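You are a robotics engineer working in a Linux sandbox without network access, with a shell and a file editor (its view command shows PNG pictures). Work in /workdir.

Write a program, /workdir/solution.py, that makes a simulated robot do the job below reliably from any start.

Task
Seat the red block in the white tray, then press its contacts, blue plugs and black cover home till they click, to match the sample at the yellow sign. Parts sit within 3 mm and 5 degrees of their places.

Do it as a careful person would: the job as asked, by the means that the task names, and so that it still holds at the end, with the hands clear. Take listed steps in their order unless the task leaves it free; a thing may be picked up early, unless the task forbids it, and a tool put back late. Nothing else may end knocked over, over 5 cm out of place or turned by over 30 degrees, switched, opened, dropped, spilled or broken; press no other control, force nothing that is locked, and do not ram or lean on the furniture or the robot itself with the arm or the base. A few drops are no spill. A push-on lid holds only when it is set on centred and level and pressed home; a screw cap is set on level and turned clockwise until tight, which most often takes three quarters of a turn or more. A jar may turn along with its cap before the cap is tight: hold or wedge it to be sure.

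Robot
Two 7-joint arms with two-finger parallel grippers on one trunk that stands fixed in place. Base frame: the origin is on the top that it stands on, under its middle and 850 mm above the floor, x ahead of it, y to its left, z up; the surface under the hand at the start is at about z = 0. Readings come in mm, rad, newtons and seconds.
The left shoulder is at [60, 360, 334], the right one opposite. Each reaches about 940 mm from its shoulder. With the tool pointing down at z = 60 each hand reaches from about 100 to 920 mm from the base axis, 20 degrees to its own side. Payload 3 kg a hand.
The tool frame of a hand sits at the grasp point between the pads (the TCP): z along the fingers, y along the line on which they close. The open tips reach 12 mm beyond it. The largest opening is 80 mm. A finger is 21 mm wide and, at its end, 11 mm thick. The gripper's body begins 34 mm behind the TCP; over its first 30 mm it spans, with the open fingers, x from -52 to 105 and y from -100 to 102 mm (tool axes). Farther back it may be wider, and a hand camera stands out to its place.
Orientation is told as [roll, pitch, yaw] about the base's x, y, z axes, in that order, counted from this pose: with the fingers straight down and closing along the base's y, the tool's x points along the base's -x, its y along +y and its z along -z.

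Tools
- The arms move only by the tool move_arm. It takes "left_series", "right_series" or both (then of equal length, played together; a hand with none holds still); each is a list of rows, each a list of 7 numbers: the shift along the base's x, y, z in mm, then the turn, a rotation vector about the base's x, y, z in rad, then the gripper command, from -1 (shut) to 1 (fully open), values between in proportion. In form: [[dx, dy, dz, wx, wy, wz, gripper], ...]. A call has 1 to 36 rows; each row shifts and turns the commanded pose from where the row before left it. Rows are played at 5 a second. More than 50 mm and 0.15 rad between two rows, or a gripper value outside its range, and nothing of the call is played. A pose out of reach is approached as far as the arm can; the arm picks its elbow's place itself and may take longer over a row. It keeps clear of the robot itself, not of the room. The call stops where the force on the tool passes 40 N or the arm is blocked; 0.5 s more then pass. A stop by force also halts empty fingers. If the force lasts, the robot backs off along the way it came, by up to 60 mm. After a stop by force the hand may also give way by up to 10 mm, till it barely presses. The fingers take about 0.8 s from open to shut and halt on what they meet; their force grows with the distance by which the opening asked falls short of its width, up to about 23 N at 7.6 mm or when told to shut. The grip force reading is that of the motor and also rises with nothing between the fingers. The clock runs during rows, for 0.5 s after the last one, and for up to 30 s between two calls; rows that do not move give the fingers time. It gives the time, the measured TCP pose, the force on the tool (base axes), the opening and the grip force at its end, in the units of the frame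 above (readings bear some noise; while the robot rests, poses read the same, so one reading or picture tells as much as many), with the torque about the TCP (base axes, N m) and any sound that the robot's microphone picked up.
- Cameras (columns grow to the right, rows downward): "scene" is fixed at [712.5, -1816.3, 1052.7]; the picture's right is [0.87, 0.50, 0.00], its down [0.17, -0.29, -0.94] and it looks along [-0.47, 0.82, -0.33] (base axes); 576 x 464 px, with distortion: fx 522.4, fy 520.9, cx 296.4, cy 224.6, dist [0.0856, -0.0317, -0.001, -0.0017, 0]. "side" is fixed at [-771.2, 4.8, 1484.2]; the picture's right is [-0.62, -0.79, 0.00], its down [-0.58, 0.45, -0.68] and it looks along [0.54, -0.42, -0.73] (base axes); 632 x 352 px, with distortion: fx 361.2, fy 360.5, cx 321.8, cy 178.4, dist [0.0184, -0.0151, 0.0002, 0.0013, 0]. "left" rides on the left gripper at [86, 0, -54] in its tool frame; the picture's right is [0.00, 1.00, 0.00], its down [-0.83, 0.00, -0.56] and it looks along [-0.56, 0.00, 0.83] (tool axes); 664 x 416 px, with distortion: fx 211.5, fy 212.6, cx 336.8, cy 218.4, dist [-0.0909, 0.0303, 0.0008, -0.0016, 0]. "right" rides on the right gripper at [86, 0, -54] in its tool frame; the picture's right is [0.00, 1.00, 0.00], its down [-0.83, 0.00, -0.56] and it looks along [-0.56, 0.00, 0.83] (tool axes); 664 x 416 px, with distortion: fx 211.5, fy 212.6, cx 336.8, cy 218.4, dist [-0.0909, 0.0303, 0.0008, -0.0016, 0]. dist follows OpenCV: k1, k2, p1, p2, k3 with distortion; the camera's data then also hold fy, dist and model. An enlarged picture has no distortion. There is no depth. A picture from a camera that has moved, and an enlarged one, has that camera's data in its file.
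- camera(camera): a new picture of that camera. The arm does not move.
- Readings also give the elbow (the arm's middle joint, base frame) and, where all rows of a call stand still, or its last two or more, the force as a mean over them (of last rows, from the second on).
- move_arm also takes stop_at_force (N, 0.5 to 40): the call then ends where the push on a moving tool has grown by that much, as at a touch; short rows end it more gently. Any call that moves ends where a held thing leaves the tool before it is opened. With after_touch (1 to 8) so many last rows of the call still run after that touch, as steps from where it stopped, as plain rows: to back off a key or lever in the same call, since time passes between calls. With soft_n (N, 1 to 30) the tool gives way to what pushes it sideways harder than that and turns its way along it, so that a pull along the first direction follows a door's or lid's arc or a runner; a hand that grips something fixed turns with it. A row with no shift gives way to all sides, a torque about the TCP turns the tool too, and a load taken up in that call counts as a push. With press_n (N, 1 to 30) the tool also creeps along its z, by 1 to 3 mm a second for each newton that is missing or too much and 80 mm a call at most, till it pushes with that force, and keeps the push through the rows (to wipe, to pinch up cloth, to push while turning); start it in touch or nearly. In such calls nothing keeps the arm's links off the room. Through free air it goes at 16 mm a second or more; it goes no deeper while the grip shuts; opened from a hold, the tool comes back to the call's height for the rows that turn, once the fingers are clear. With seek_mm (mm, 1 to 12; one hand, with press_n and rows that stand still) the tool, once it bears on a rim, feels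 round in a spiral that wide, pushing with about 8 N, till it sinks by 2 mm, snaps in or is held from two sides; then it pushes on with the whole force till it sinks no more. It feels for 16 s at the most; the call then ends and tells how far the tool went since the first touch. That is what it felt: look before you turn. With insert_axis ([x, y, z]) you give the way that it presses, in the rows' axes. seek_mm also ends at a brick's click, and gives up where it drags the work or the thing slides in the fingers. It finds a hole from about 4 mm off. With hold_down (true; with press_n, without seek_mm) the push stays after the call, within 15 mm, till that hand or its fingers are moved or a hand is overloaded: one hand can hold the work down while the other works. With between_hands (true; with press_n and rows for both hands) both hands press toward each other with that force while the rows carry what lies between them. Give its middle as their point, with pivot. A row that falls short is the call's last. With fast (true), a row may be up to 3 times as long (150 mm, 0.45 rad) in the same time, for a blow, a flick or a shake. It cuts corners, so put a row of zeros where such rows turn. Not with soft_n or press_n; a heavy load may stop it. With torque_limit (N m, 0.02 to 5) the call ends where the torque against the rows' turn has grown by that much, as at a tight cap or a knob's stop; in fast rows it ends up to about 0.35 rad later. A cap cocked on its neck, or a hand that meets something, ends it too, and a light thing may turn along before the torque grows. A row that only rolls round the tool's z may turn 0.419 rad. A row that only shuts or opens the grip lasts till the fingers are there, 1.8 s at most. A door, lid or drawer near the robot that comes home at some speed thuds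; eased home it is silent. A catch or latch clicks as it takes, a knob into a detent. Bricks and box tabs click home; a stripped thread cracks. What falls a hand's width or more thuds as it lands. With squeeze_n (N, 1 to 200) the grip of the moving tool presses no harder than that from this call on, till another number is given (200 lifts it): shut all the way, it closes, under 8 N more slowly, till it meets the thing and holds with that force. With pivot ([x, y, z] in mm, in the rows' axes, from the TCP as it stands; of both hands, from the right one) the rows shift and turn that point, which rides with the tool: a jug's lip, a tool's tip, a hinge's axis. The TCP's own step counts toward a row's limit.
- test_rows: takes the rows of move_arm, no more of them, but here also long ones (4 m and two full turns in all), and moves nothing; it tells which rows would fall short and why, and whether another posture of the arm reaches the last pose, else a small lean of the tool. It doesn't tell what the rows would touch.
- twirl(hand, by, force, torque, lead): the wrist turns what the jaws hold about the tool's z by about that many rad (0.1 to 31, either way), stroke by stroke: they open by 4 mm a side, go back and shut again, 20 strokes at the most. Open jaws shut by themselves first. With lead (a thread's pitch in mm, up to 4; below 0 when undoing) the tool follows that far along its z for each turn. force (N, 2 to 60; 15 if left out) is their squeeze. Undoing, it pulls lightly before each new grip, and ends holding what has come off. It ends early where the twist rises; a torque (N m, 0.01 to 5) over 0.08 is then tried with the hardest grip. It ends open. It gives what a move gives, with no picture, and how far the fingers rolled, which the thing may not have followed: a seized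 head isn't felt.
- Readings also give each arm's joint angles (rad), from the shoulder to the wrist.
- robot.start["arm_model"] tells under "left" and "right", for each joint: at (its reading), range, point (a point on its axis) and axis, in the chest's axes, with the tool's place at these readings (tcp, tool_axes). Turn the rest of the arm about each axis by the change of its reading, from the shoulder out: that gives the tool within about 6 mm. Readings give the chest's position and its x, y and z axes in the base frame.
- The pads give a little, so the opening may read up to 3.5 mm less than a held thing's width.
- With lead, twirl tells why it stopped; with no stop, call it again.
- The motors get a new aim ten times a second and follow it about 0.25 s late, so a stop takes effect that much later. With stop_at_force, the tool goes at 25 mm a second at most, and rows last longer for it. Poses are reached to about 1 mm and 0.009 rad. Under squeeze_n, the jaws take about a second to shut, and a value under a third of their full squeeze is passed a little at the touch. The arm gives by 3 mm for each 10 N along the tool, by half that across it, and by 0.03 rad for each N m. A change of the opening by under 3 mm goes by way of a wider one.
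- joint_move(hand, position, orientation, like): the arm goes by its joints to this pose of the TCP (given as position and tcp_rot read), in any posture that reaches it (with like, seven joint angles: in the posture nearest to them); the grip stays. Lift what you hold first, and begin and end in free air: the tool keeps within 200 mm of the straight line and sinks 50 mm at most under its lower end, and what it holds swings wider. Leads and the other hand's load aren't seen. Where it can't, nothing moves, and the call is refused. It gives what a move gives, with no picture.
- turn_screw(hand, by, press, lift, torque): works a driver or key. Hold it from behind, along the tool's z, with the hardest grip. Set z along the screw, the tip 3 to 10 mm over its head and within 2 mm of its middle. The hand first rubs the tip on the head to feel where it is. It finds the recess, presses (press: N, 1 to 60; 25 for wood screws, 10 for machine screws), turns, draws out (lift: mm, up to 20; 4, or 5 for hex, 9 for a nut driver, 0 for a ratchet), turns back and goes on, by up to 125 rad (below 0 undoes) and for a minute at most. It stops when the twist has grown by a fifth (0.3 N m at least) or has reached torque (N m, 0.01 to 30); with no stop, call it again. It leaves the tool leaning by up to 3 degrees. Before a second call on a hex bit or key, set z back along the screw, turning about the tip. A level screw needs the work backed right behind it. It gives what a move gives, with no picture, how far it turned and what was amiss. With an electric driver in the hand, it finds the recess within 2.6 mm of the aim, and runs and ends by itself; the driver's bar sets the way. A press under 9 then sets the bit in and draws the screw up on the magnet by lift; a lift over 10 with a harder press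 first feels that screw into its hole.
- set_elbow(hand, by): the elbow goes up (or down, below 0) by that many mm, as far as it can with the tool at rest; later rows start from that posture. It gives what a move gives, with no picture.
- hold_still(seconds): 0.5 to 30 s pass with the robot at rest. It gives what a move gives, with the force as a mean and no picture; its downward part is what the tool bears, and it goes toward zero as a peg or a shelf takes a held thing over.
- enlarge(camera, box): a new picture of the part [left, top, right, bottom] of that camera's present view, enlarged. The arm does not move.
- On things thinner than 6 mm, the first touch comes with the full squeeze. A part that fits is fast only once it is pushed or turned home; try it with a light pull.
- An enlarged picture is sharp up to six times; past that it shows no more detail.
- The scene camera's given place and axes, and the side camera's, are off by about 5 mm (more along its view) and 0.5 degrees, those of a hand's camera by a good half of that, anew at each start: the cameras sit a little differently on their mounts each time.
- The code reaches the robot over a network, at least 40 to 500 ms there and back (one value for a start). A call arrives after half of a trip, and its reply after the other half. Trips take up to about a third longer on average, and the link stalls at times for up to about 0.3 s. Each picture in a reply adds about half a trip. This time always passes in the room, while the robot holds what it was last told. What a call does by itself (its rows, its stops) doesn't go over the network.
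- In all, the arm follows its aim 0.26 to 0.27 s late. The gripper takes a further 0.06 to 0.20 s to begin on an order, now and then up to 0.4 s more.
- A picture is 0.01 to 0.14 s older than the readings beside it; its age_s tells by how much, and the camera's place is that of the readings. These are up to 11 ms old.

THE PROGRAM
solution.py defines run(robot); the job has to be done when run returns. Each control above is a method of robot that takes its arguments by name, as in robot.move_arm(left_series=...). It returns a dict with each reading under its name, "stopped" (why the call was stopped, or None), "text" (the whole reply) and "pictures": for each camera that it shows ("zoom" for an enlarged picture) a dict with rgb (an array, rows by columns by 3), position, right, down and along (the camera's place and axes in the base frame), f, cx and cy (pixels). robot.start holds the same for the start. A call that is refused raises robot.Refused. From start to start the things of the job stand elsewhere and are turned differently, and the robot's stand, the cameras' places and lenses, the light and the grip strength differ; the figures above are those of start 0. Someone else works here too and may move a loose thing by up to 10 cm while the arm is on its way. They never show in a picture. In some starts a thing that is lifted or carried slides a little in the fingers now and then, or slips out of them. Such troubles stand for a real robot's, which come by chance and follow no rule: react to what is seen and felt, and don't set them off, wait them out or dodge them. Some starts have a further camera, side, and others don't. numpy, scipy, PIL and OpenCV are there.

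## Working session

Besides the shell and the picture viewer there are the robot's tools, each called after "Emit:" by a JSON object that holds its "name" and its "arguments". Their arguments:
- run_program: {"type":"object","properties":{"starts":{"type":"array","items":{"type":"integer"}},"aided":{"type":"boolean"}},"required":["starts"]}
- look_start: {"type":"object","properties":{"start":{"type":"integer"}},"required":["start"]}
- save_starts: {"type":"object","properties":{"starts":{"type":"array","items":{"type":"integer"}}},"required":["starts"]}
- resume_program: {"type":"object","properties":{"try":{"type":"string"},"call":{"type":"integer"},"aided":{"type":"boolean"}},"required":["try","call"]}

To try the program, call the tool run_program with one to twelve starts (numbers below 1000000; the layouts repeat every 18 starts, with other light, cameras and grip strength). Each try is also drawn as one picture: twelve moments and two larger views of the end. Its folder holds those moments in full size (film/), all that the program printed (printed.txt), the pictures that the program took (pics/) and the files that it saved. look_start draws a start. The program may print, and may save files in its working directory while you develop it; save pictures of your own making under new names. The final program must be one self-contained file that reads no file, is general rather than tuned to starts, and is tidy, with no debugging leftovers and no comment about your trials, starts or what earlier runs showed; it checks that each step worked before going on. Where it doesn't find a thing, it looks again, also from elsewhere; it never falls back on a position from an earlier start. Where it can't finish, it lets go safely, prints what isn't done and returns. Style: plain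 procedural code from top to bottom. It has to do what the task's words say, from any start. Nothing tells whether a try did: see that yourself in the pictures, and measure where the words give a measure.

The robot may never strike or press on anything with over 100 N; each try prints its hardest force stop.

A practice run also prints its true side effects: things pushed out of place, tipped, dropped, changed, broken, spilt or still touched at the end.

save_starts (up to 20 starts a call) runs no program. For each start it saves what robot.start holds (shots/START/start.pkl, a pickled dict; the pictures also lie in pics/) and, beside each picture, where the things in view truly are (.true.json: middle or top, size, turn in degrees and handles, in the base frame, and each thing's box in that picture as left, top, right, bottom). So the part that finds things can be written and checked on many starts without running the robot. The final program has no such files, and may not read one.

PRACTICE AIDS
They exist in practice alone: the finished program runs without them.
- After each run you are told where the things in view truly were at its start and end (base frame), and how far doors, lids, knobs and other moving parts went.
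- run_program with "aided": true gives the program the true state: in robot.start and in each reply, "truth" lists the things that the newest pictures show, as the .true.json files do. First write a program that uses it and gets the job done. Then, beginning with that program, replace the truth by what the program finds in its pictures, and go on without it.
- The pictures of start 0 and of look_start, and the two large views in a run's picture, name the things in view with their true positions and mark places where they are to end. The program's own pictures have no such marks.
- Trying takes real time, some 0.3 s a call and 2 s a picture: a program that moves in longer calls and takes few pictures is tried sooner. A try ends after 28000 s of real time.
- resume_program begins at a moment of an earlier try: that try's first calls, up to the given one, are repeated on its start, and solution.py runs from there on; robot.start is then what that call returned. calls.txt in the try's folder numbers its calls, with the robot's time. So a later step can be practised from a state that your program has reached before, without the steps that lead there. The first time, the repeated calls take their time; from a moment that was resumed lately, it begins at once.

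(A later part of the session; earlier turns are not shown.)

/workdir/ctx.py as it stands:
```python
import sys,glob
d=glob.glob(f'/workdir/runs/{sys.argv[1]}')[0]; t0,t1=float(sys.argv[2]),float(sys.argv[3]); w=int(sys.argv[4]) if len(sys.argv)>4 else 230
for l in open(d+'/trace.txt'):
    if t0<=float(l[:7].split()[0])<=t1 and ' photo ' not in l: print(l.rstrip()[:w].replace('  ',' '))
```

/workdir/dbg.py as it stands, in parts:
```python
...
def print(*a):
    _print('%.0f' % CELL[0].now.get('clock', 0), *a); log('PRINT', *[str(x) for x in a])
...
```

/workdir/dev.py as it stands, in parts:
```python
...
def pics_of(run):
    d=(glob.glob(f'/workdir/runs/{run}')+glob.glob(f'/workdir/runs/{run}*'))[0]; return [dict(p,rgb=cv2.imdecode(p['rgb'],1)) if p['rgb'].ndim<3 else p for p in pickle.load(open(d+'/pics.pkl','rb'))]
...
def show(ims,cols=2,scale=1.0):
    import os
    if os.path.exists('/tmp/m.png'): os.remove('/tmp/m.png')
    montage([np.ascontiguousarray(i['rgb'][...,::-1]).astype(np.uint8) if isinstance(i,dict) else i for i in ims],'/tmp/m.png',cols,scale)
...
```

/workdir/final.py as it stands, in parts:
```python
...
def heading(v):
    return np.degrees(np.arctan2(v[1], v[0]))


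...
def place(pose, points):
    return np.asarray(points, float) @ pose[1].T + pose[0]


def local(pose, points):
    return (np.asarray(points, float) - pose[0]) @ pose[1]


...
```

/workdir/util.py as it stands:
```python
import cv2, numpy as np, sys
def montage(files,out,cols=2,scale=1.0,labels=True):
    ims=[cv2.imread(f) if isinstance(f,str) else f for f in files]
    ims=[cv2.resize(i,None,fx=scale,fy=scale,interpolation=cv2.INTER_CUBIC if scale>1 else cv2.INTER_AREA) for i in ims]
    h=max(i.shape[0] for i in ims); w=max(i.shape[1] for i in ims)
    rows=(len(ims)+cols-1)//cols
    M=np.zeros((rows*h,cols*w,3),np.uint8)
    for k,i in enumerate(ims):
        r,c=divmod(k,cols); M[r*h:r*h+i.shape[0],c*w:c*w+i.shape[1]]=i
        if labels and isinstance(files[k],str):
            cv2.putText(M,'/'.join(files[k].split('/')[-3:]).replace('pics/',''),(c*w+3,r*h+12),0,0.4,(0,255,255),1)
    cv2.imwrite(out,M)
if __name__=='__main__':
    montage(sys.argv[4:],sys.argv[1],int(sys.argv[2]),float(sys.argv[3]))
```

```bash
cd /workdir; python3 ctx.py 027_start371 105 175 250; echo ...;  python3 ctx.py 027_start371 352 372 250
```

```text
 105.7  play r 8 7.0 <432.4 63.3 44.8|115.8 -0.1 -0.3> err [ 0.4 -0.4 11.1] F [-0.3 -1. -1.5] w 50.10 e-86 [ 279. -242. 550.] ['stopped in row 5 (right hand): the force on the tool changed by as muc']
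 105.7 lower 8.27
 107.7  play r 6 9.0 <432.1 63.9 37.1|115.8 0.0 -0.2> err [0.1 0.2 4.2] F [-0.1 0.6 0.3] w 50.10 e-82 [ 276. -239. 547.] ['stopped in row 6 (right hand): the force on the tool changed by as muc']
 107.7 lower 0.57
 109.3  play r 1 <432.0 64.0 37.1|115.8 0.5 -0.3> err [-0.1 0.1 0. ] F [-0.4 0.2 -0.3] w 58.90 e-78 [ 275. -233. 544.]
 112.3  play r 5 <379.8 33.0 161.0|115.7 -0.1 -0.2> err [-0.2 -0.9 -0.8] F [ 0.7 -0.6 1. ] w 58.90 e-43 [ 176. -286. 630.]
 113.9  play r 3 <487.5 86.6 160.6|115.8 0.0 0.2> err [-0.6 0.6 -1.2] F [ 0.6 -0.2 0. ] w 58.90 e-73 [ 254. -262. 578.]
 113.9 == clear_cover real 372 cpu 49
 118.9  play r 5 <303.0 106.9 142.4|130.0 0.4 -0.4> err [-0.1 0.6 0.4] F [-0.1 -0.5 0. ] w 58.90 e-70 [ 192. -257. 614.]
 120.6  play r 3 <395.0 183.8 142.4|130.2 -0.2 0.3> err [0.1 0.1 0.4] F [-0.1 0.4 0.2] w 58.90 e-87 [ 253. -213. 554.]
 120.6 best_part [pic18,pic19] cover <345.4 148.3 -0.5|44.3 0.0 -0.0> 0.85
 120.6 find_pins [pic18,pic19] b[300.2 198.9 18.9  0.2]:0.69 s[284. 155.6  6.6 91.9]:0.20 s[346.3 167.  24.5  2. ]:0.17
 132.7  play r 14 <354.2 156.8 61.5|44.4 0.1 -0.1> err [ 0.2 0.2 -0.5] F [-0.3 -0.6 -1. ] w 58.10 e-48 [ 219. -177. 549.]
 132.7 grasp cover <345.4 148.3 -0.5|44.3 0.0 -0.0> [right,<354.0 156.6 21.0|44.3 0.0 -0.0>] 58
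 135.4  play r 6 4.0 <354.3 155.8 21.2|44.4 0.1 -0.1> err [ 0. -0.4 0.2] F [-0.2 -0.1 0.5] w 58.10 e-48 [ 229. -161. 530.]
 137.2  play r 1 <354.3 155.8 21.4|44.4 0.1 -0.1> err [ 0. -0.3 0.3] F [-0.6 -0.9 -0.3] w 49.50 e-49 [ 230. -160. 532.]
 137.2 closed <11.7 0.0 21.7|0.0 -0.1 0.0> 49.50
 141.0 PRINT moving the cover aside: it slipped out of the fingers
 141.0 == clear_cover real 443 cpu 62
 141.0 == search_patch [460.6 51.8 72.6] real 443 cpu 62
 142.8  play r 5 <397.9 185.5 211.8|49.3 17.8 0.3> err [-3.9 2.7 -0.3] F [0.3 0.3 0.4] w 0.20 e-48 [ 229. -179. 547.]
 145.3  play r 7 <603.6 18.4 211.1|49.0 20.3 0.1> err [0.8 1.3 1.2] F [0. 0.4 0.4] w 0.20 e-21 [ 290. -225. 519.]
 147.1  play r 4 <472.7 52.4 227.8|48.6 5.2 -0.3> err [-0.2 -0.1 -1. ] F [ 0.4 -1.  0. ] w 0.20 e-27 [ 193. -265. 618.]
 147.1 find_part [pic21,pic22,pic23] cover <361.2 179.6 -0.1|7.6 -0.0 -0.0> 0.77
 147.1 find_pins [pic21,pic22,pic23] b[339.2 41.5 18.4  1.3]:0.75 s[390.7 -58.1 24.2  3. ]:0.65 s[506.7 -74.8 19.9  2.5]:0.46 s[531.8 -5.4 21.5  1.4]:0.45 s[412.4 -81.2 24.4  0.7]:0.27 s[391.6 72.8 43.4  1.9]:0.17 s[365.6 144.9  5.3 
 147.1 == seat_pin 0 silver real 495 cpu 73
 160.0  play r 5 <430.1 -102.3 144.9|45.9 0.0 0.3> err [-0.7 0.3 -0.3] F [ 0.2 0.9 -0.3] w 0.20 e-9 [ 147. -311. 642.]
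 161.6  play r 3 <343.4 -18.6 146.2|46.0 0.0 -0.3> err [-1.1 0.6 1. ] F [-0.6 0.2 0.3] w 0.20 e-4 [ 123. -290. 646.]
 161.6 find_pins [pic24,pic25] s[391.7 -58.8 24.1  4.7]:0.37 s[383.9 -84.7  4.1 94.9]:0.24 s[412.7 -20.  5.3 90.9]:0.19 s[397.2 -36.1 24.  4.2]:0.16 s[416. -80.4 23.1  3.5]:0.11
 169.6  play r 7 <389.1 -58.6 66.7|15.0 -4.8 -0.4> err [0.8 0.8 0.7] F [ 0.3 -0.1 0.6] w 21.90 e-21 [ 196. -264. 617.]
 169.6 grasp silver <393.5 -58.4 3.2|-0.1 -4.7 0.9> [right,<390.7 -58.9 37.1|15.0 -4.7 -0.4>] 22
 171.9  play r 4 4.0 <390.7 -59.6 37.0|15.0 -4.8 -0.4> err [ 0. -0.9 -0.1] F [1. 0.6 0.3] w 21.90 e-23 [ 217. -248. 600.]
 173.2  play r 1 <390.7 -59.5 37.2|15.0 -4.8 -0.4> err [ 0. -0.4 0.2] F [0.3 1.2 0.5] w 7.00 e-23 [ 217. -248. 600.]
 173.2 closed <-0.2 0.0 33.6|0.0 0.2 0.0> 7.00
...
 352.2  play r 1 <438.2 24.6 56.3|71.0 0.2 0.0> err [ 0.  0. -0.1] F [0.7 0.1 0.1] w 12.60 e-65 [ 257. -252. 573.]
 353.1  play r 1 <438.4 25.0 96.6|71.0 0.2 0.0> err [0.2 0.4 0.2] F [ 0.3 0. -0.1] w 12.60 e-61 [ 236. -268. 592.]
 353.1 == seat_pin 4 blue real 932 cpu 119
 355.9  play r 5 <359.4 197.6 139.4|92.4 0.4 -0.2> err [-0.5 0.4 -0.6] F [ 0. -0.3 -0.1] w 12.60 e-74 [ 230. -200. 560.]
 357.6  play r 3 <240.2 192.7 140.0|92.1 -0.3 -0.2> err [ 0.2 0.2 -0. ] F [ 0.2 0.7 -0.4] w 12.60 e-77 [ 192. -204. 591.]
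 357.6 find_pins [pic52,pic53] b[271.2 219.2  3.2 91.7]:0.52 s[278.6 164.5 21.5  2.1]:0.18
 362.5  play r 1 <211.0 215.6 124.7|90.1 0.0 0.0> err [0.1 0.5 0.5] F [-0.5 0.1 -0.5] w 12.60 e-80 [ 190. -179. 577.]
 364.1  play r 3 <331.3 214.6 123.5|90.1 0.0 0.2> err [ 0.4 -0.7 -0.7] F [ 0.  0.1 -0.4] w 12.60 e-78 [ 229. -184. 551.]
 364.1 find_pins [pic54,pic55] b[270.8 217.8  5.6 94.6]:0.63 s[289.9 191.7 22.4  2.5]:0.13 s[229.9 231.3 19.6  1. ]:0.12
 364.1 PRINT blue pin 5: there is no room to take it
 364.1 == seat_pin 4 blue real 964 cpu 127
 368.7  play r 1 <330.4 219.0 126.3|95.2 0.0 0.1> err [-0.1 -0.3 -0.3] F [-0.7 -0.2 -0.7] w 12.60 e-84 [ 234. -185. 548.]
 370.4  play r 3 <211.0 207.4 126.0|95.1 -0.1 -0.2> err [-0.1 -0.7 -0.6] F [ 0.6 -0.2 0.4] w 12.60 e-81 [ 190. -188. 577.]
 370.4 find_pins [pic56,pic57] b[270.8 217.9  5.3 94.6]:0.62 s[293.6 185.2  5.5 87.9]:0.12
 370.4 PRINT blue pin 5: there is no room to take it
 370.4 == seat_pin 4 blue real 980 cpu 130
```

View /workdir/runs/027_start371/film.png

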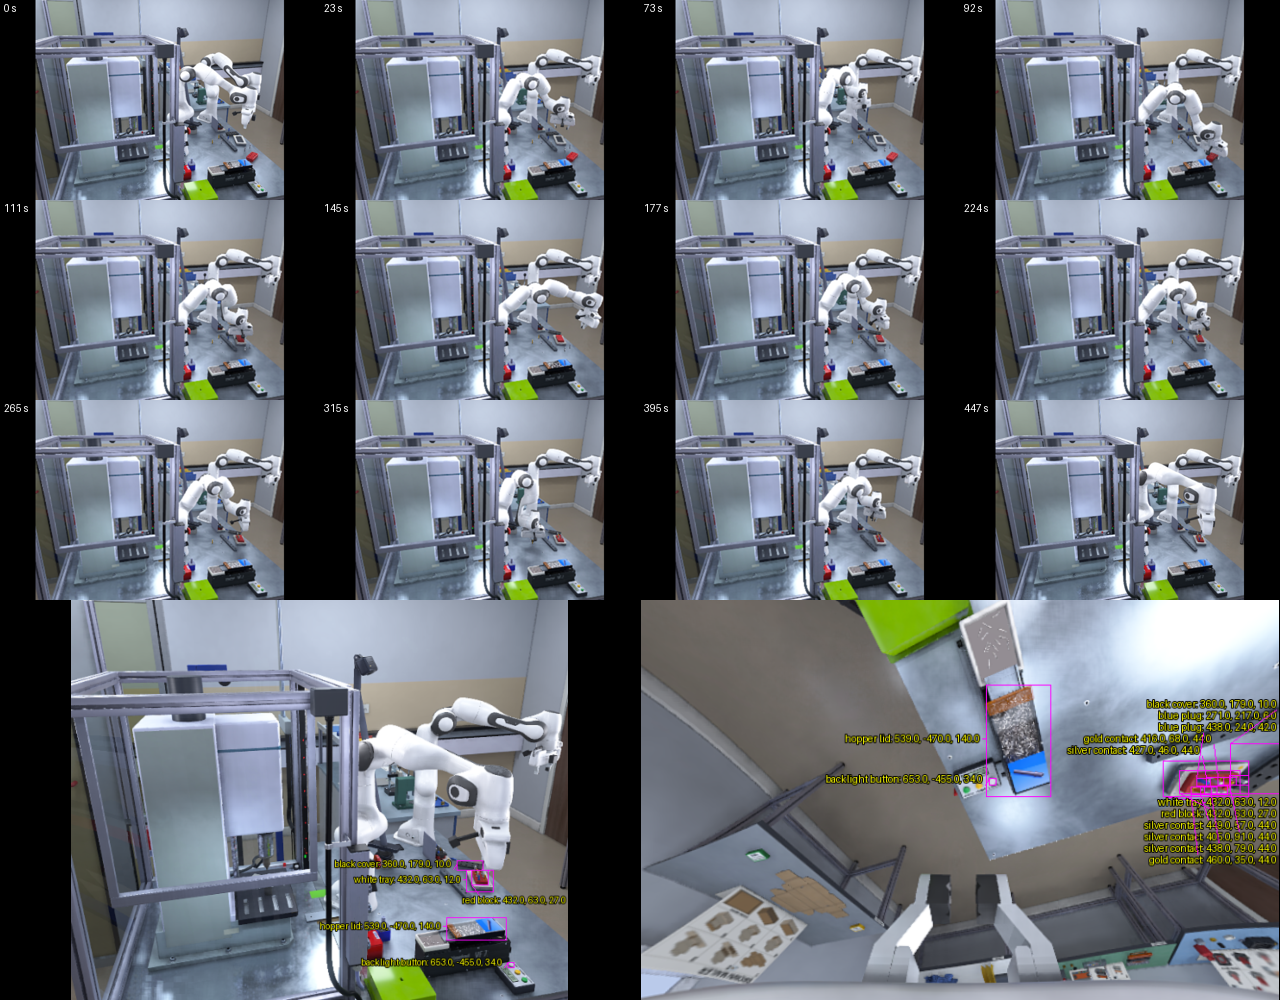

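```bash
cd /workdir && python3 - <<'E'
from dev import *
P=pics_of('027_start371')
show([P[i] for i in (5,18,22,52,54,55)],3,0.8)
print(P[56]['state']['parts']['sample'], heading(P[56]['state']['parts']['sample'][1][:,0]))
for k,p,q in P[56]['state']['pins']: print(k,p[0],p[1][:,2],q, local(P[56]['state']['parts']['sample'],place(p,[[0,0,0],[0,0,38]])))
E
```

```text
(array([198.25, 191.27,  -0.85]), array([[-0.7 , -0.71, -0.  ],
       [ 0.71, -0.7 ,  0.  ],
       [-0.  , -0.  ,  1.  ]])) 134.74630098775907
blue [289.28 213.76   7.09] [-0.97  0.21 -0.08] 0.634363382679787 [[-48.12 -80.48   7.94]
 [-16.35 -59.86   4.87]]
silver [391.21  73.43  22.44] [ 0.02 -0.03  1.  ] 0.1736307699345745 [[-219.53  -54.09   23.29]
 [-220.77  -53.73   61.27]]
silver [344.84 141.75   5.87] [ 0.99  0.15 -0.03] 0.16309903230352427 [[-138.37  -69.25    6.72]
 [-160.7   -99.97    5.65]]
silver [265.84  76.07  -0.18] [-0.01  0.01  1.  ] 0.2221847274787002 [[-129.41   33.1     0.67]
 [-128.95   33.09   38.67]]
```

View /tmp/m.png

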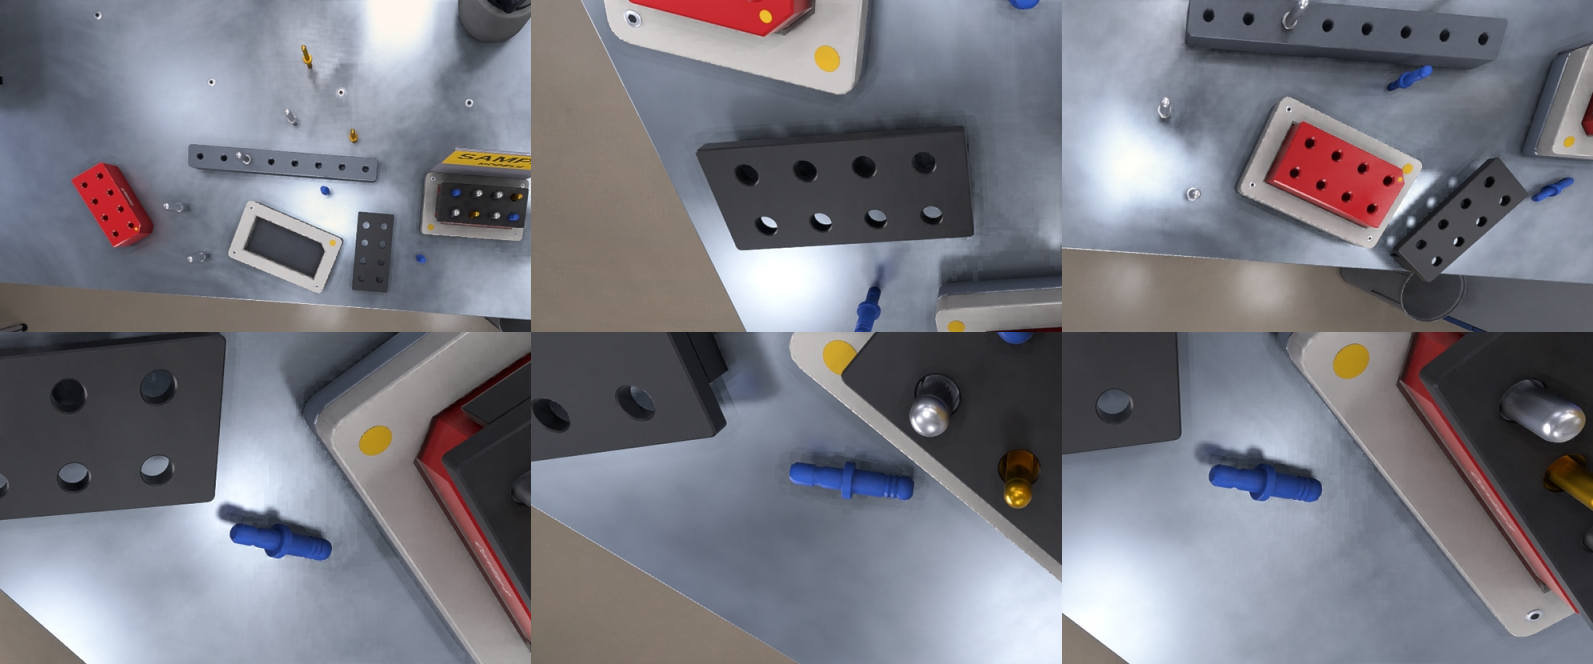

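```bash
cd /workdir && python3 ctx.py 027_start364 335 420 220; echo; python3 ctx.py 027_start382 150 200 260; grep -h "slipped" runs/02[2-7]*/printed.txt | sed 's/^[0-9]* //' | sort | uniq -c
```

```text
 336.0  play r 1 <359.5 -248.1 99.5|93.2 -12.3 0.1> err [ 0.4 -1.2 -0.4] F [ 0.3 -0.3 1. ] w 12.90 e-23 [ 120. -362. 655.]
 336.0 == seat_pin 6 silver real 842 cpu 92
 339.6  play r 7 <243.6 -33.8 127.2|131.2 0.1 0.1> err [ 0.1 -0.  0. ] F [-0.2 0.  0. ] w 12.90 e-5 [ 93. -312. 656.]
 342.5  play r 7 <316.2 -115.1 126.8|86.1 -0.3 0.1> err [ 0.1 -0.7 -0.4] F [ 0.3 0. -0.3] w 12.90 e-9 [ 98. -336. 657.]
 342.5 find_pins [pic40,pic41] s[ 182.9 -163.1  6.  93.7]:0.54 s[ 216.1 -172.6  24.3  4.2]:0.21
 350.0  play r 17 <567.4 -564.4 418.1|22.6 0.2 -0.0> err [ 2.4 0.6 -1.9] F [0. 0.2 0.8] w 12.90 e-11 [ 118. -395. 655.]
 356.2  play l 25 <198.8 -166.7 62.9|172.4 0.1 -0.2> err [-0.9 -1.5 0.9] F [-0.2 0.1 1.3] w 23.60 e37 [150. 161. 571.]
 356.2 grasp silver <203.6 -165.8 7.3|-77.7 79.2 -70.1> [left,<199.7 -165.2 14.1|172.7 0.0 0.0>] 24
 359.6  play l 7 4.0 <197.9 -164.9 13.3|172.4 0.1 -0.2> err [-1.8 0.5 -0.8] F [ 0.1 -0.2 0.3] w 23.60 e41 [162. 134. 548.]
 361.0  play l 1 <198.1 -164.6 12.9|172.4 -0.1 0.2> err [-0.9 0.6 -0.9] F [-0.6 -0.6 0.3] w 10.40 e42 [162. 134. 549.]
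 362.7  play l 1 <198.1 -164.6 12.9|172.4 -0.1 0.2> err [-0.5 0.4 -0.5] F [-0.5 -0.2 -1.2] w 23.40 e42 [162. 134. 549.]
 362.7 PRINT silver pin 7: the fingers did not close on it
 362.7 == seat_pin 6 silver real 890 cpu 97
 362.7 == search_patch [ 203.6 -165.9  7. ] real 890 cpu 97
 362.7  noway l <161.4 -302.9 211.1|-172.5 18.0 0.0> strain 0.57 n8 left hand would fall short: row 5, 6, 7, 8 (row 5: the arm would meet the robot's body; short by 19.0 mm and 0.035 rad; no clear posture reaches the la
 366.9  play l 8 <119.2 -45.5 208.9|-172.1 20.0 0.2> err [-0.7 0.3 -0. ] F [-1.1 0.8 -0.3] w 23.40 e135 [200. 335. 625.]
 368.5 elbow 135.10 -> 57.75 [122.2 333.5 653.1] None
 370.7  play l 4 <192.8 -160.2 229.1|-172.6 5.0 -0.4> err [-1. -2.1 1.3] F [ 0.5 0.5 -0.1] w 23.40 e-44 [ 46. 239. 636.]
 370.7  noway l <91.2 -190.1 197.0|-172.5 33.0 0.0> strain 0.37 n5 left hand would fall short: row 3, 4, 5 (row 3: the arm would meet the other arm; short by 20.0 mm and 0.087 rad; no clear posture reaches the last pose
 370.7  noway l <192.5 -253.8 223.2|-172.5 8.3 0.0> strain 0.40 n3 left hand would fall short: row 3 (row 3: the arm would meet the other arm; short by 10.0 mm and 0.0 rad; another posture of the arm reaches the last po
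 370.7  noway l <120.1 -276.4 200.8|-172.5 28.3 0.0> strain 0.48 n4 left hand would fall short: row 2, 3, 4 (row 2: the arm would meet the other arm; short by 16.0 mm and 0.052 rad; no clear posture reaches the last pos
 370.7 find_pins [pic43,pic44] g[ 266.3 -114.9  20.3  1.5]:0.69 b[193.6 -92.7 18.6  0.7]:0.67 s[ 182.8 -162.8  5.6  94.6]:0.39 s[323.5 -68.6 24.3  0.9]:0.33 s[ 235.3 -154.5  24.8  3.3]:0.32 s[234. -89.6 2
 370.7 unwind left [-0.843, -0.173, 2.173, 2.232, 0.077, 0.81, -1.728]
 378.4  play l 1 <193.6 -159.2 239.9|-172.5 5.0 -0.2> err [ 0.2 -0.2 -0.1] F [1.4 0.1 0.6] w 23.40 e-35 [ 52. 251. 641.]
 382.9 unwound joint [1.161, 0.079, 0.182, 2.229, -0.134, 0.833, -1.578] None
 386.1  play l 5 <352.5 -118.5 141.9|-155.2 -0.2 -0.1> err [ 0.3 3. -2.4] F [ 0.  0.3 -0.6] w 23.40 e6 [156. 215. 608.]
 388.2  play l 3 <300.2 -14.1 144.2|-155.2 0.0 0.2> err [-1.7 -1.6 -0.1] F [ 0.4 0.2 -0.2] w 23.40 e1 [113. 279. 646.]
 388.2 find_pins [pic45,pic46] s[344.9 -58.  25.  5.5]:0.23 s[356.5 -80.2 25.3  2.3]:0.19 s[333.5 -92.1 24.8  4.1]:0.15 s[ 294. -108.9  21.1  1.2]:0.12
 394.6  play l 3 <226.7 -95.2 144.9|-169.3 0.3 -0.3> err [-1.2 -0.4 0.1] F [ 0.2 0.7 -0.6] w 23.40 e9 [111. 246. 634.]
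 396.6  play l 3 <252.5 -212.1 144.9|-169.4 0.2 -0.2> err [1.9 0.5 0.1] F [-0.6 -1. -0.1] w 23.40 e22 [145. 174. 588.]
 396.6 find_pins [pic47,pic48] g[ 266.4 -115.1  20.2  0.4]:0.73 s[ 182.9 -163.1  5.6  93.7]:0.50 s[ 234. -154.4  25.7  6.3]:0.15 s[ 234.3 -186.1  24.4  3.7]:0.14 s[ 234.4 -123.4  24.8  3.3]:0.13
 403.5  play l 2 <192.5 -223.0 125.6|-174.6 0.2 0.2> err [ 0.2 -0.5 0. ] F [-0.4 -1.1 0.6] w 23.40 e21 [127. 161. 584.]
 406.4  play l 3 <180.0 -101.6 126.3|-174.5 0.2 0.1> err [-1.5 1.4 0.7] F [-0.5 -0.6 -0.2] w 23.40 e13 [107. 234. 631.]
 406.4 find_pins [pic49,pic50] s[ 182.3 -163.3  4.4  92.5]:0.52
 412.1  play l 4 <199.2 -166.1 62.8|171.6 -0.2 0.2> err [ 0.1 -0.4 0.8] F [ 1. -0.1 0. ] w 23.40 e28 [142. 159. 580.]
 412.1 grasp silver <203.0 -166.3 5.3|-84.6 79.6 -76.2> [left,<199.1 -165.7 13.3|171.8 0.0 0.0>] 24
 415.6  play l 7 4.0 <199.9 -166.5 13.3|171.7 -0.1 -0.1> err [ 0.6 -0.8 -0. ] F [-0.2 0.1 0.3] w 23.40 e33 [155. 132. 548.]
 416.9  play l 1 <200.0 -166.5 13.4|171.7 -0.1 -0.1> err [ 0.4 -0.5 0.1] F [0.5 0.1 0.3] w 5.40 e33 [155. 132. 548.]
 416.9 closed <3.3 -0.0 6.7|-0.0 -86.4 -0.0> 5.40
 416.9 == hand_over left real 1005 cpu 117

 155.3  play l 25 <336.4 -223.8 156.1|151.1 -0.3 -0.2> err [ 0.7 0.4 -0.1] F [ 0. -1.2 0.5] w 80.10 e55 [207. 178. 564.]
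 162.6  play l 27 <371.0 -234.7 146.6|-8.8 0.2 0.1> err [ 0.5 0.1 -0.2] F [ 0.7 -0.6 0.7] w 80.10 e-26 [152. 129. 551.]
 166.2  play l 13 <346.5 -259.7 128.3|-99.0 0.0 0.0> err [-0.1 -0.9 0.2] F [-0.3 0.6 0.6] w 80.10 e12 [179. 130. 535.]
 168.3  play l 5 <322.4 -266.8 208.5|-128.7 14.9 -0.2> err [0. 0.5 1.4] F [-0.4 0.  0.4] w 80.10 e1 [156. 132. 544.]
 168.3 find_part [pic22] tray <347.4 -233.7 -2.1|167.4 0.0 0.0> 0.67
 168.3 find_part [pic23] tray <354.1 -230.1 -1.9|167.4 -0.0 0.0> 0.68
 168.3 find_part [pic24] tray <353.9 -236.1 -2.1|167.5 -0.0 -0.0> 0.60
 168.3 find_part [pic25] tray <352.4 -236.7 -0.4|168.2 -0.0 0.0> 0.66
 168.3 calib left <-3.9 -2.1 -3.1|-0.3 0.4 -0.3> <351.3 -232.6 0.0|167.9 0.0 0.0>
 168.3  noway l <175.7 -261.5 62.8|-120.0 -0.0 0.0> strain 0.42 n8 left hand would fall short: row 5, 7, 8 (row 5: the arm would meet the robot's body; short by 40.0 mm and 0.052 rad; no clear posture reaches the last pose from here; it does with the tool tur
 168.3  noway l <175.7 -261.5 62.8|-135.0 -0.0 0.0> strain 0.42 n8 left hand would fall short: row 5, 7, 8 (row 5: the arm would meet the robot's body; short by 20.0 mm and 0.035 rad; no clear posture reaches the last pose from here; it does with the tool tur
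 168.3  noway l <175.7 -261.5 62.8|-105.0 -0.0 0.0> strain 0.42 n8 left hand would fall short: row 4, 5, 7, 8 (row 4: the arm would meet the robot's body; short by 16.0 mm and 0.035 rad; no clear posture reaches the last pose from here; it does with the tool 
 168.3  noway l <175.7 -261.5 62.8|-150.0 0.0 0.0> strain 0.42 n8 left hand would fall short: row 5, 8 (row 5: the arm would meet the robot's body; short by 15.0 mm and 0.035 rad; no clear posture reaches the last pose from here; it does with the tool turned 
 168.3  noway l <175.7 -261.5 62.8|-90.0 -0.0 0.0> strain 0.42 n9 left hand would fall short: row 4, 5, 6, 9 (row 4: the arm would meet the robot's body; short by 8.0 mm and 0.035 rad; no clear posture reaches the last pose from here)
 168.3  noway l <175.7 -261.5 62.8|-165.0 0.0 0.0> strain 0.42 n9 left hand would fall short: row 6, 8, 9 (row 6: the arm would meet the robot's body; short by 22.0 mm and 0.07 rad; no clear posture reaches the last pose from here; it does with the tool turne
 168.3  noway l <175.7 -261.5 62.8|-75.0 -0.0 0.0> strain 0.42 n11 left hand would fall short: row 5, 6, 7, 8, 10, 11 (row 5: the arm would meet the robot's body; short by 10.0 mm and 0.052 rad; no clear posture reaches the last pose from here)
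 168.3  noway l <175.7 -261.5 62.8|180.0 0.0 0.0> strain 0.42 n11 left hand would fall short: row 7, 8, 10, 11 (row 7: the arm would meet the robot's body; short by 10.0 mm and 0.052 rad; no clear posture reaches the last pose from here; it does with the tool
 168.3  noway l <175.7 -261.5 62.8|-60.0 -0.0 0.0> strain 0.42 n13 left hand would fall short: row 6, 7, 8, 9, 10, 12, 13 (row 6: the arm would meet the robot's body; short by 6.0 mm and 0.035 rad; no clear posture reaches the last pose from here)
 168.3  noway l <175.7 -261.5 62.8|165.0 0.0 0.0> strain 0.46 n13 left hand would fall short: row 9, 10, 12, 13 (row 9: the arm would meet the robot's body; short by 20.0 mm and 0.122 rad; no clear posture reaches the last pose from here)
 168.3  noway l <175.7 -261.5 62.8|-45.0 -0.0 -0.0> strain 0.51 n15 left hand would fall short: row 7, 8, 9, 10, 11, 12, 14, 15 (row 7: the arm would meet the robot's body; short by 4.0 mm and 0.035 rad; no clear posture reaches the last pose from here)
 168.3  noway l <175.7 -261.5 62.8|150.0 0.0 0.0> strain 0.55 n15 left hand would fall short: row 10, 11, 12, 14, 15 (row 10: the arm would meet the robot's body; short by 16.0 mm and 0.122 rad; no clear posture reaches the last pose from here)
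 168.3  noway l <175.7 -261.5 62.8|-30.0 -0.0 -0.0> strain 0.61 n17 left hand would fall short: row 9, 10, 11, 12, 13, 14, 16, 17 (row 9: the arm would meet the robot's body; short by 15.0 mm and 0.122 rad; no clear posture reaches the last pose from here)
 168.3  noway l <175.7 -261.5 62.8|135.0 0.0 0.0> strain 0.65 n17 left hand would fall short: row 10, 11, 12, 13, 14, 16, 17 (row 10: the arm would meet the robot's body; short by 5.0 mm and 0.052 rad; no clear posture reaches the last pose from here)
 168.3  noway l <175.7 -261.5 64.7|-120.0 -12.0 0.0> strain 0.30 n8 left hand would fall short: row 5, 7, 8 (row 5: the arm would meet the robot's body; short by 14.0 mm and 0.035 rad; no clear posture reaches the last pose from here; it does with the tool tu
 175.5  play l 7 <299.9 -268.8 186.0|-129.8 11.1 0.3> err [124.2 -7.3 121.3] F [-0.7 -0.1 -0.5] w 29.90 e22 [167. 139. 548.] ['the left forearm leant on something, up to 7 N', 'stops so far: 1', 'stopped in row 3 (left hand): the arm was blocked (arm near t
 175.5 PRINT silver pin 1: the arm was stopped on its way
 175.5 == seat_pin 0 silver real 483 cpu 68
 181.5  play l 26 <565.4 564.1 423.1|-22.6 -0.2 0.0> err [ 0.4 -0.9 3.1] F [-1.  1.1 0.1] w 22.20 e7 [117. 390. 651.] ['stops so far: 1']
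 186.3  play r 14 <308.9 -240.2 113.7|85.3 20.1 -0.5> err [ 1.  0.6 -2. ] F [ 0.3 -0.1 1. ] w 59.10 e6 [ 75. -347. 660.] ['stops so far: 1']
 188.8  play r 7 <253.9 -153.3 114.1|130.0 20.1 0.0> err [-0.4 0.6 -1.6] F [1.1 0.3 0. ] w 59.10 e15 [ 55. -344. 660.] ['stops so far: 1']
 188.8 find_pins [pic26,pic27] s[ 176.5 -261.2  21.1  1.3]:0.70 s[ 202.3 -267.8  21.3  4.1]:0.21
 197.3  play r 18 <566.2 -563.8 419.1|22.7 -0.1 0.1> err [ 1.2 1.2 -0.9] F [-0.4 -0.2 0.1] w 59.10 e-5 [ 119. -389. 653.] ['stops so far: 1']
 197.3  noway l <175.7 -261.0 63.0|-120.0 0.0 0.0> strain 0.41 n30 left hand would fall short: row 27, 29 (row 27: the arm would meet the robot's body; short by 28.0 mm and 0.035 rad; no clear posture reaches the last pose from here; it does with the tool tur
 197.3  noway l <175.7 -261.0 63.0|-135.0 0.0 0.0> strain 0.41 n30 left hand would fall short: row 27, 29, 30 (row 27: the arm would meet the robot's body; short by 8.0 mm and 0.017 rad; no clear posture reaches the last pose from here; it does with the tool 
 197.3  noway l <175.7 -261.0 63.0|-105.0 0.0 0.0> strain 0.41 n30 left hand would fall short: row 27, 29, 30 (row 27: the arm would meet the robot's body; short by 45.0 mm and 0.052 rad; no clear posture reaches the last pose from here; it does with the tool
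 197.3  noway l <175.7 -261.0 63.0|-150.0 0.0 0.0> strain 0.41 n30 left hand would fall short: row 27, 30 (row 27: the arm would meet the robot's body; short by 8.0 mm and 0.017 rad; no clear posture reaches the last pose from here; it does with the tool turn
 197.3  noway l <175.7 -261.0 63.0|-90.0 0.0 0.0> strain 0.41 n30 left hand would fall short: row 26, 27, 30 (row 26: the arm would meet the robot's body; short by 13.0 mm and 0.017 rad; no clear posture reaches the last pose from here)
 197.3  noway l <175.7 -261.0 63.0|-165.0 0.0 0.0> strain 0.41 n30 left hand would fall short: row 27 (row 27: the arm would meet the robot's body; short by 18.0 mm and 0.035 rad; no clear posture reaches the last pose from here; it does with the tool turned 
 197.3  noway l <175.7 -261.0 63.0|-75.0 -0.0 0.0> strain 0.41 n30 left hand would fall short: row 26, 27, 29, 30 (row 26: the arm would meet the robot's body; short by 20.0 mm and 0.017 rad; no clear posture reaches the last pose from here)
 197.3  noway l <175.7 -261.0 63.0|-180.0 0.0 0.0> strain 0.41 n30 left hand would fall short: row 27, 29, 30 (row 27: the arm would meet the robot's body; short by 30.0 mm and 0.07 rad; no clear posture reaches the last pose from here; it does with the tool 
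 197.3  noway l <175.7 -261.0 63.0|-60.0 -0.0 0.0> strain 0.42 n30 left hand would fall short: row 26, 27, 29, 30 (row 26: the arm would meet the robot's body; short by 22.0 mm and 0.017 rad; no clear posture reaches the last pose from here)
 197.3  noway l <175.7 -261.0 63.0|165.0 0.0 0.0> strain 0.46 n30 left hand would fall short: row 27, 29, 30 (row 27: the arm would meet the robot's body; short by 41.0 mm and 0.105 rad; no clear posture reaches the last pose from here)
 197.3  noway l <175.7 -261.0 63.0|-45.0 -0.0 0.0> strain 0.51 n30 left hand would fall short: row 26, 27, 29, 30 (row 26: the arm would meet the robot's body; short by 19.0 mm and 0.0 rad; no clear posture reaches the last pose from here)
 197.3  noway l <175.7 -261.0 63.0|150.0 0.0 -0.0> strain 0.55 n30 left hand would fall short: row 26, 27 (row 26: the arm would meet the robot's body; short by 9.0 mm and 0.035 rad; no clear posture reaches the last pose from here)
 197.3  noway l <175.7 -261.0 63.0|-30.0 -0.0 0.0> strain 0.61 n30 left hand would fall short: row 26, 27 (row 26: the arm would meet the robot's body; short by 16.0 mm and 0.0 rad; no clear posture reaches the last pose from here)
      2 block: it slipped out of the fingers
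      1 cover: it slipped out of the fingers
      3 moving the cover aside: it slipped out of the fingers
```

```bash
cd /workdir && grep -l "leant" runs/*/trace.txt; grep -h "leant" runs/*/trace.txt | cut -c1-420; ls runs/027_start382 runs/027_start382/film; grep -n -E " 17[0-9]\.| 168\.3" runs/027_start382/calls.txt | tail -5 | cut -c1-300; grep -h "blocked" runs/02[2-7]*/trace.txt | cut -c1-330; grep -E "^ 1(3[0-9]|4[0-9]|5[0-9])" runs/027_start382/trace.txt | grep -v photo | cut -c1-200
```

```text
runs/014_start0/trace.txt
runs/014_start15/trace.txt
runs/015_start0/trace.txt
runs/015_start2/trace.txt
runs/016_start0/trace.txt
runs/021_start1/trace.txt
runs/021_start14/trace.txt
runs/026_start292/trace.txt
runs/027_start382/trace.txt
 387.9   play r 29  <429.9 -479.8 362.7|34.5 -0.2 0.1> err [ 79.9 100.2 -37.3] F [-0.8 -0.2 -0.1] w 13.20 ['the right forearm leant on something, up to 162 N', 'hardest press of base, trunk or arm so far: 162 N', 'stops so far: 1', 'stopped in row 27 (right hand): the arm was blocked (forearm on someth']
 740.6   play r 27  <433.9 -463.3 354.6|37.9 -0.2 0.1> err [ 83.9 116.7 -45.4] F [ 0.3  0.8 -0.6] w 23.70 ['the right upper arm leant on something, up to 63 N', 'hardest press of base, trunk or arm so far: 63 N', 'stops so far: 1', 'stopped in row 25 (right hand): the arm was blocked (upper arm on some']
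 988.2   play r 27  <408.0 -543.7 383.6|12.4 0.9 0.9> err [ 58.   36.3 -16.4] F [0.3 0.1 1.1] w 21.90 e-208 [ -69. -527.  580.] ['the right forearm leant on something, up to 109 N', 'hardest press of base, trunk or arm so far: 109 N', 'stops so far: 4, the hardest at 40 N', 'stopped in row 26 (right hand): the arm was blocked (forearm on someth']
1323.4   play r 29  <419.4 -524.6 379.7|12.5 0.2 0.4> err [ 69.4  55.4 -20.3] F [ 0.4 -0.6  0.4] w 21.70 e-219 [ -61. -546.  576.] ['the right forearm leant on something, up to 40 N', 'hardest press of base, trunk or arm so far: 31 N', 'stops so far: 5, the hardest at 76 N', 'stopped in row 28 (right hand): the arm was blocked (forearm on someth']
 342.3   play r 29  <420.6 -520.5 371.0|16.2 0.3 -0.3> err [ 70.6  59.5 -29. ] F [-0.1 -0.2  0.7] w 12.50 e-217 [ -58. -545.  575.] ['the right forearm leant on something, up to 195 N', 'hardest press of base, trunk or arm so far: 193 N', 'stops so far: 1', 'stopped in row 28 (right hand): the arm was blocked (forearm on someth']
 370.5   play r 3  <412.6 -527.8 376.1|15.2 0.3 -0.5> err [ 62.6  52.2 -23.9] F [-0.6 -0.4  0.2] w 12.50 e-222 [ -67. -546.  569.] ['the right forearm leant on something, up to 95 N', 'hardest press of base, trunk or arm so far: 193 N', 'stops so far: 2', 'stopped in row 2 (right hand): the arm was blocked (forearm on somethi']
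 373.4   play l 9  <496.6 33.8 117.7|-26.1 14.9 0.1> err [2.4 0.7 0.2] F [ 0.2  0.2 -0.6] w 49.60 e-21 [212. 220. 585.] ['the right forearm leant on something, up to 5 N', 'hardest press of base, trunk or arm so far: 193 N', 'stops so far: 2']
 389.4   play r 2  <412.1 -527.8 376.3|15.4 0.5 -0.6> err [ 62.1  52.2 -23.7] F [-0.4  0.6 -0.5] w 12.50 e-208 [ -65. -531.  582.] ['the right forearm leant on something, up to 62 N', 'hardest press of base, trunk or arm so far: 193 N', 'stops so far: 3', 'stopped in row 2 (right hand): the arm was blocked; the commanded pose']
 399.9   play r 2  <402.4 -536.9 380.6|14.2 0.7 -0.9> err [ 52.4  43.1 -19.4] F [-0.4  0.7  0. ] w 12.50 e-213 [ -76. -530.  576.] ['the right forearm leant on something, up to 136 N', 'hardest press of base, trunk or arm so far: 193 N', 'stops so far: 4', 'stopped in row 2 (right hand): the arm was blocked (forearm on somethi']
 442.5   play r 5  <385.4 -560.3 383.0|15.4 0.0 -0.1> err [ 35.4  19.7 -17. ] F [-0.9 -0.1  0.2] w 37.50 e-193 [ -89. -495.  590.] ['the right forearm leant on something, up to 180 N', 'hardest press of base, trunk or arm so far: 179 N', 'stops so far: 1', 'stopped in row 5 (right hand): the arm was blocked (forearm on somethi']
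 447.8   play r 2  <355.4 -578.2 396.1|9.1 0.0 -0.3> err [ 5.4  1.8 -3.9] F [0.4 0.2 0.3] w 37.50 e-188 [-113. -466.  588.] ['the right forearm leant on something, up to 125 N', 'hardest press of base, trunk or arm so far: 179 N', 'stops so far: 2', 'stopped in row 2 (right hand): the arm was blocked (forearm on somethi']
 396.0   play r 5  <405.0 -546.7 375.5|21.3 -0.2 -0.0> err [ 8.   5.8 -3.8] F [0.  0.4 0.3] w 38.10 e-203 [ -74. -518.  585.] ['the right forearm leant on something, up to 181 N', 'hardest press of base, trunk or arm so far: 180 N', 'stops so far: 1', 'stopped in row 5 (right hand): the arm was blocked (forearm on somethi']
 398.6   play r 2  <352.1 -579.7 399.9|7.8 -0.5 0.2> err [ 2.1  0.3 -0.1] F [ 0.4 -0.6  0. ] w 38.10 e-199 [-116. -477.  583.] ['the right forearm leant on something, up to 15 N', 'hardest press of base, trunk or arm so far: 180 N', 'stops so far: 2', 'stopped in row 2 (right hand): the arm was blocked (forearm on somethi']
 243.7   play l 7  <176.9 -260.9 64.6|-134.7 -12.3 0.1> err [-1.  -0.2 -1.1] F [ 0.4  0.1 -1. ] w 22.00 e79 [184. 132. 536.] ['the left forearm leant on something, up to 7 N']
 175.5   play l 7  <299.9 -268.8 186.0|-129.8 11.1 0.3> err [124.2  -7.3 121.3] F [-0.7 -0.1 -0.5] w 29.90 e22 [167. 139. 548.] ['the left forearm leant on something, up to 7 N', 'stops so far: 1', 'stopped in row 3 (left hand): the arm was blocked (arm near the other ']
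runs/027_start382:
calls.txt
film
film.png
fp.pkl
pics
pics.pkl
printed.txt
solution.py
trace.txt

runs/027_start382/film:
00_0s.png
01_30s.png
02_49s.png
03_98s.png
04_124s.png
05_163s.png
06_197s.png
07_250s.png
08_294s.png
09_371s.png
10_439s.png
11_541s.png
99:99 173.4 s test_rows
100:100 173.6 s test_rows
101:101 173.8 s test_rows
102:102 174.1 s test_rows
103:103 175.5 s move_arm
 639.9   play l 7  <275.4 -290.3 123.8|-135.6 -0.1 -0.2> err [10.8 13.3  0.2] F [0.3 0.6 0.3] w 80.20 e78 [216. 138. 517.] ['stops so far: 1', 'stopped in row 7 (left hand): the arm was blocked (arm near the other ']
 175.5   play l 7  <299.9 -268.8 186.0|-129.8 11.1 0.3> err [124.2  -7.3 121.3] F [-0.7 -0.1 -0.5] w 29.90 e22 [167. 139. 548.] ['the left forearm leant on something, up to 7 N', 'stops so far: 1', 'stopped in row 3 (left hand): the arm was blocked (arm near the other ']
 130.9   play r 5  <360.2 -173.8 164.3|-12.6 0.1 -0.0> err [ 0.2 -1.1  2.4] F [ 0.1  0.3 -0.4] w 59.10 e1 [  58. -360.  664.] 
 133.3   play r 3  <433.1 -118.1 160.9|-12.6 0.2 0.1> err [-0.8 -0.6 -1. ] F [0.9 1.3 0. ] w 59.10 e1 [ 130. -313.  651.] 
 133.3 == clear_cover real 394 cpu 57
 133.3 == seat_pin 0 silver real 396 cpu 58
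 138.6   play r 6  <219.9 -134.4 115.8|-4.8 19.9 -0.1> err [-0.2 -0.3  0.3] F [-0.4 -0.7 -0.3] w 59.10 e8 [  64. -340.  658.] 
 141.0   play r 7  <295.7 -201.7 115.0|-50.1 20.1 -0.1> err [-1.3  0.8 -0.5] F [-1.   1.3 -0.1] w 59.10 e-3 [  70. -357.  660.] 
 141.0  find_pins [pic20,pic21] s[ 176.2 -262.1   20.8    1.2]:0.55
 149.3   play r 16  <564.9 -565.5 418.4|23.0 -0.1 0.2> err [-0.1 -0.5 -1.6] F [-0.2 -0.5  0.3] w 59.10 e-8 [ 120. -393.  655.] 
 155.3   play l 25  <336.4 -223.8 156.1|151.1 -0.3 -0.2> err [ 0.7  0.4 -0.1] F [ 0.  -1.2  0.5] w 80.10 e55 [207. 178. 564.] 
```

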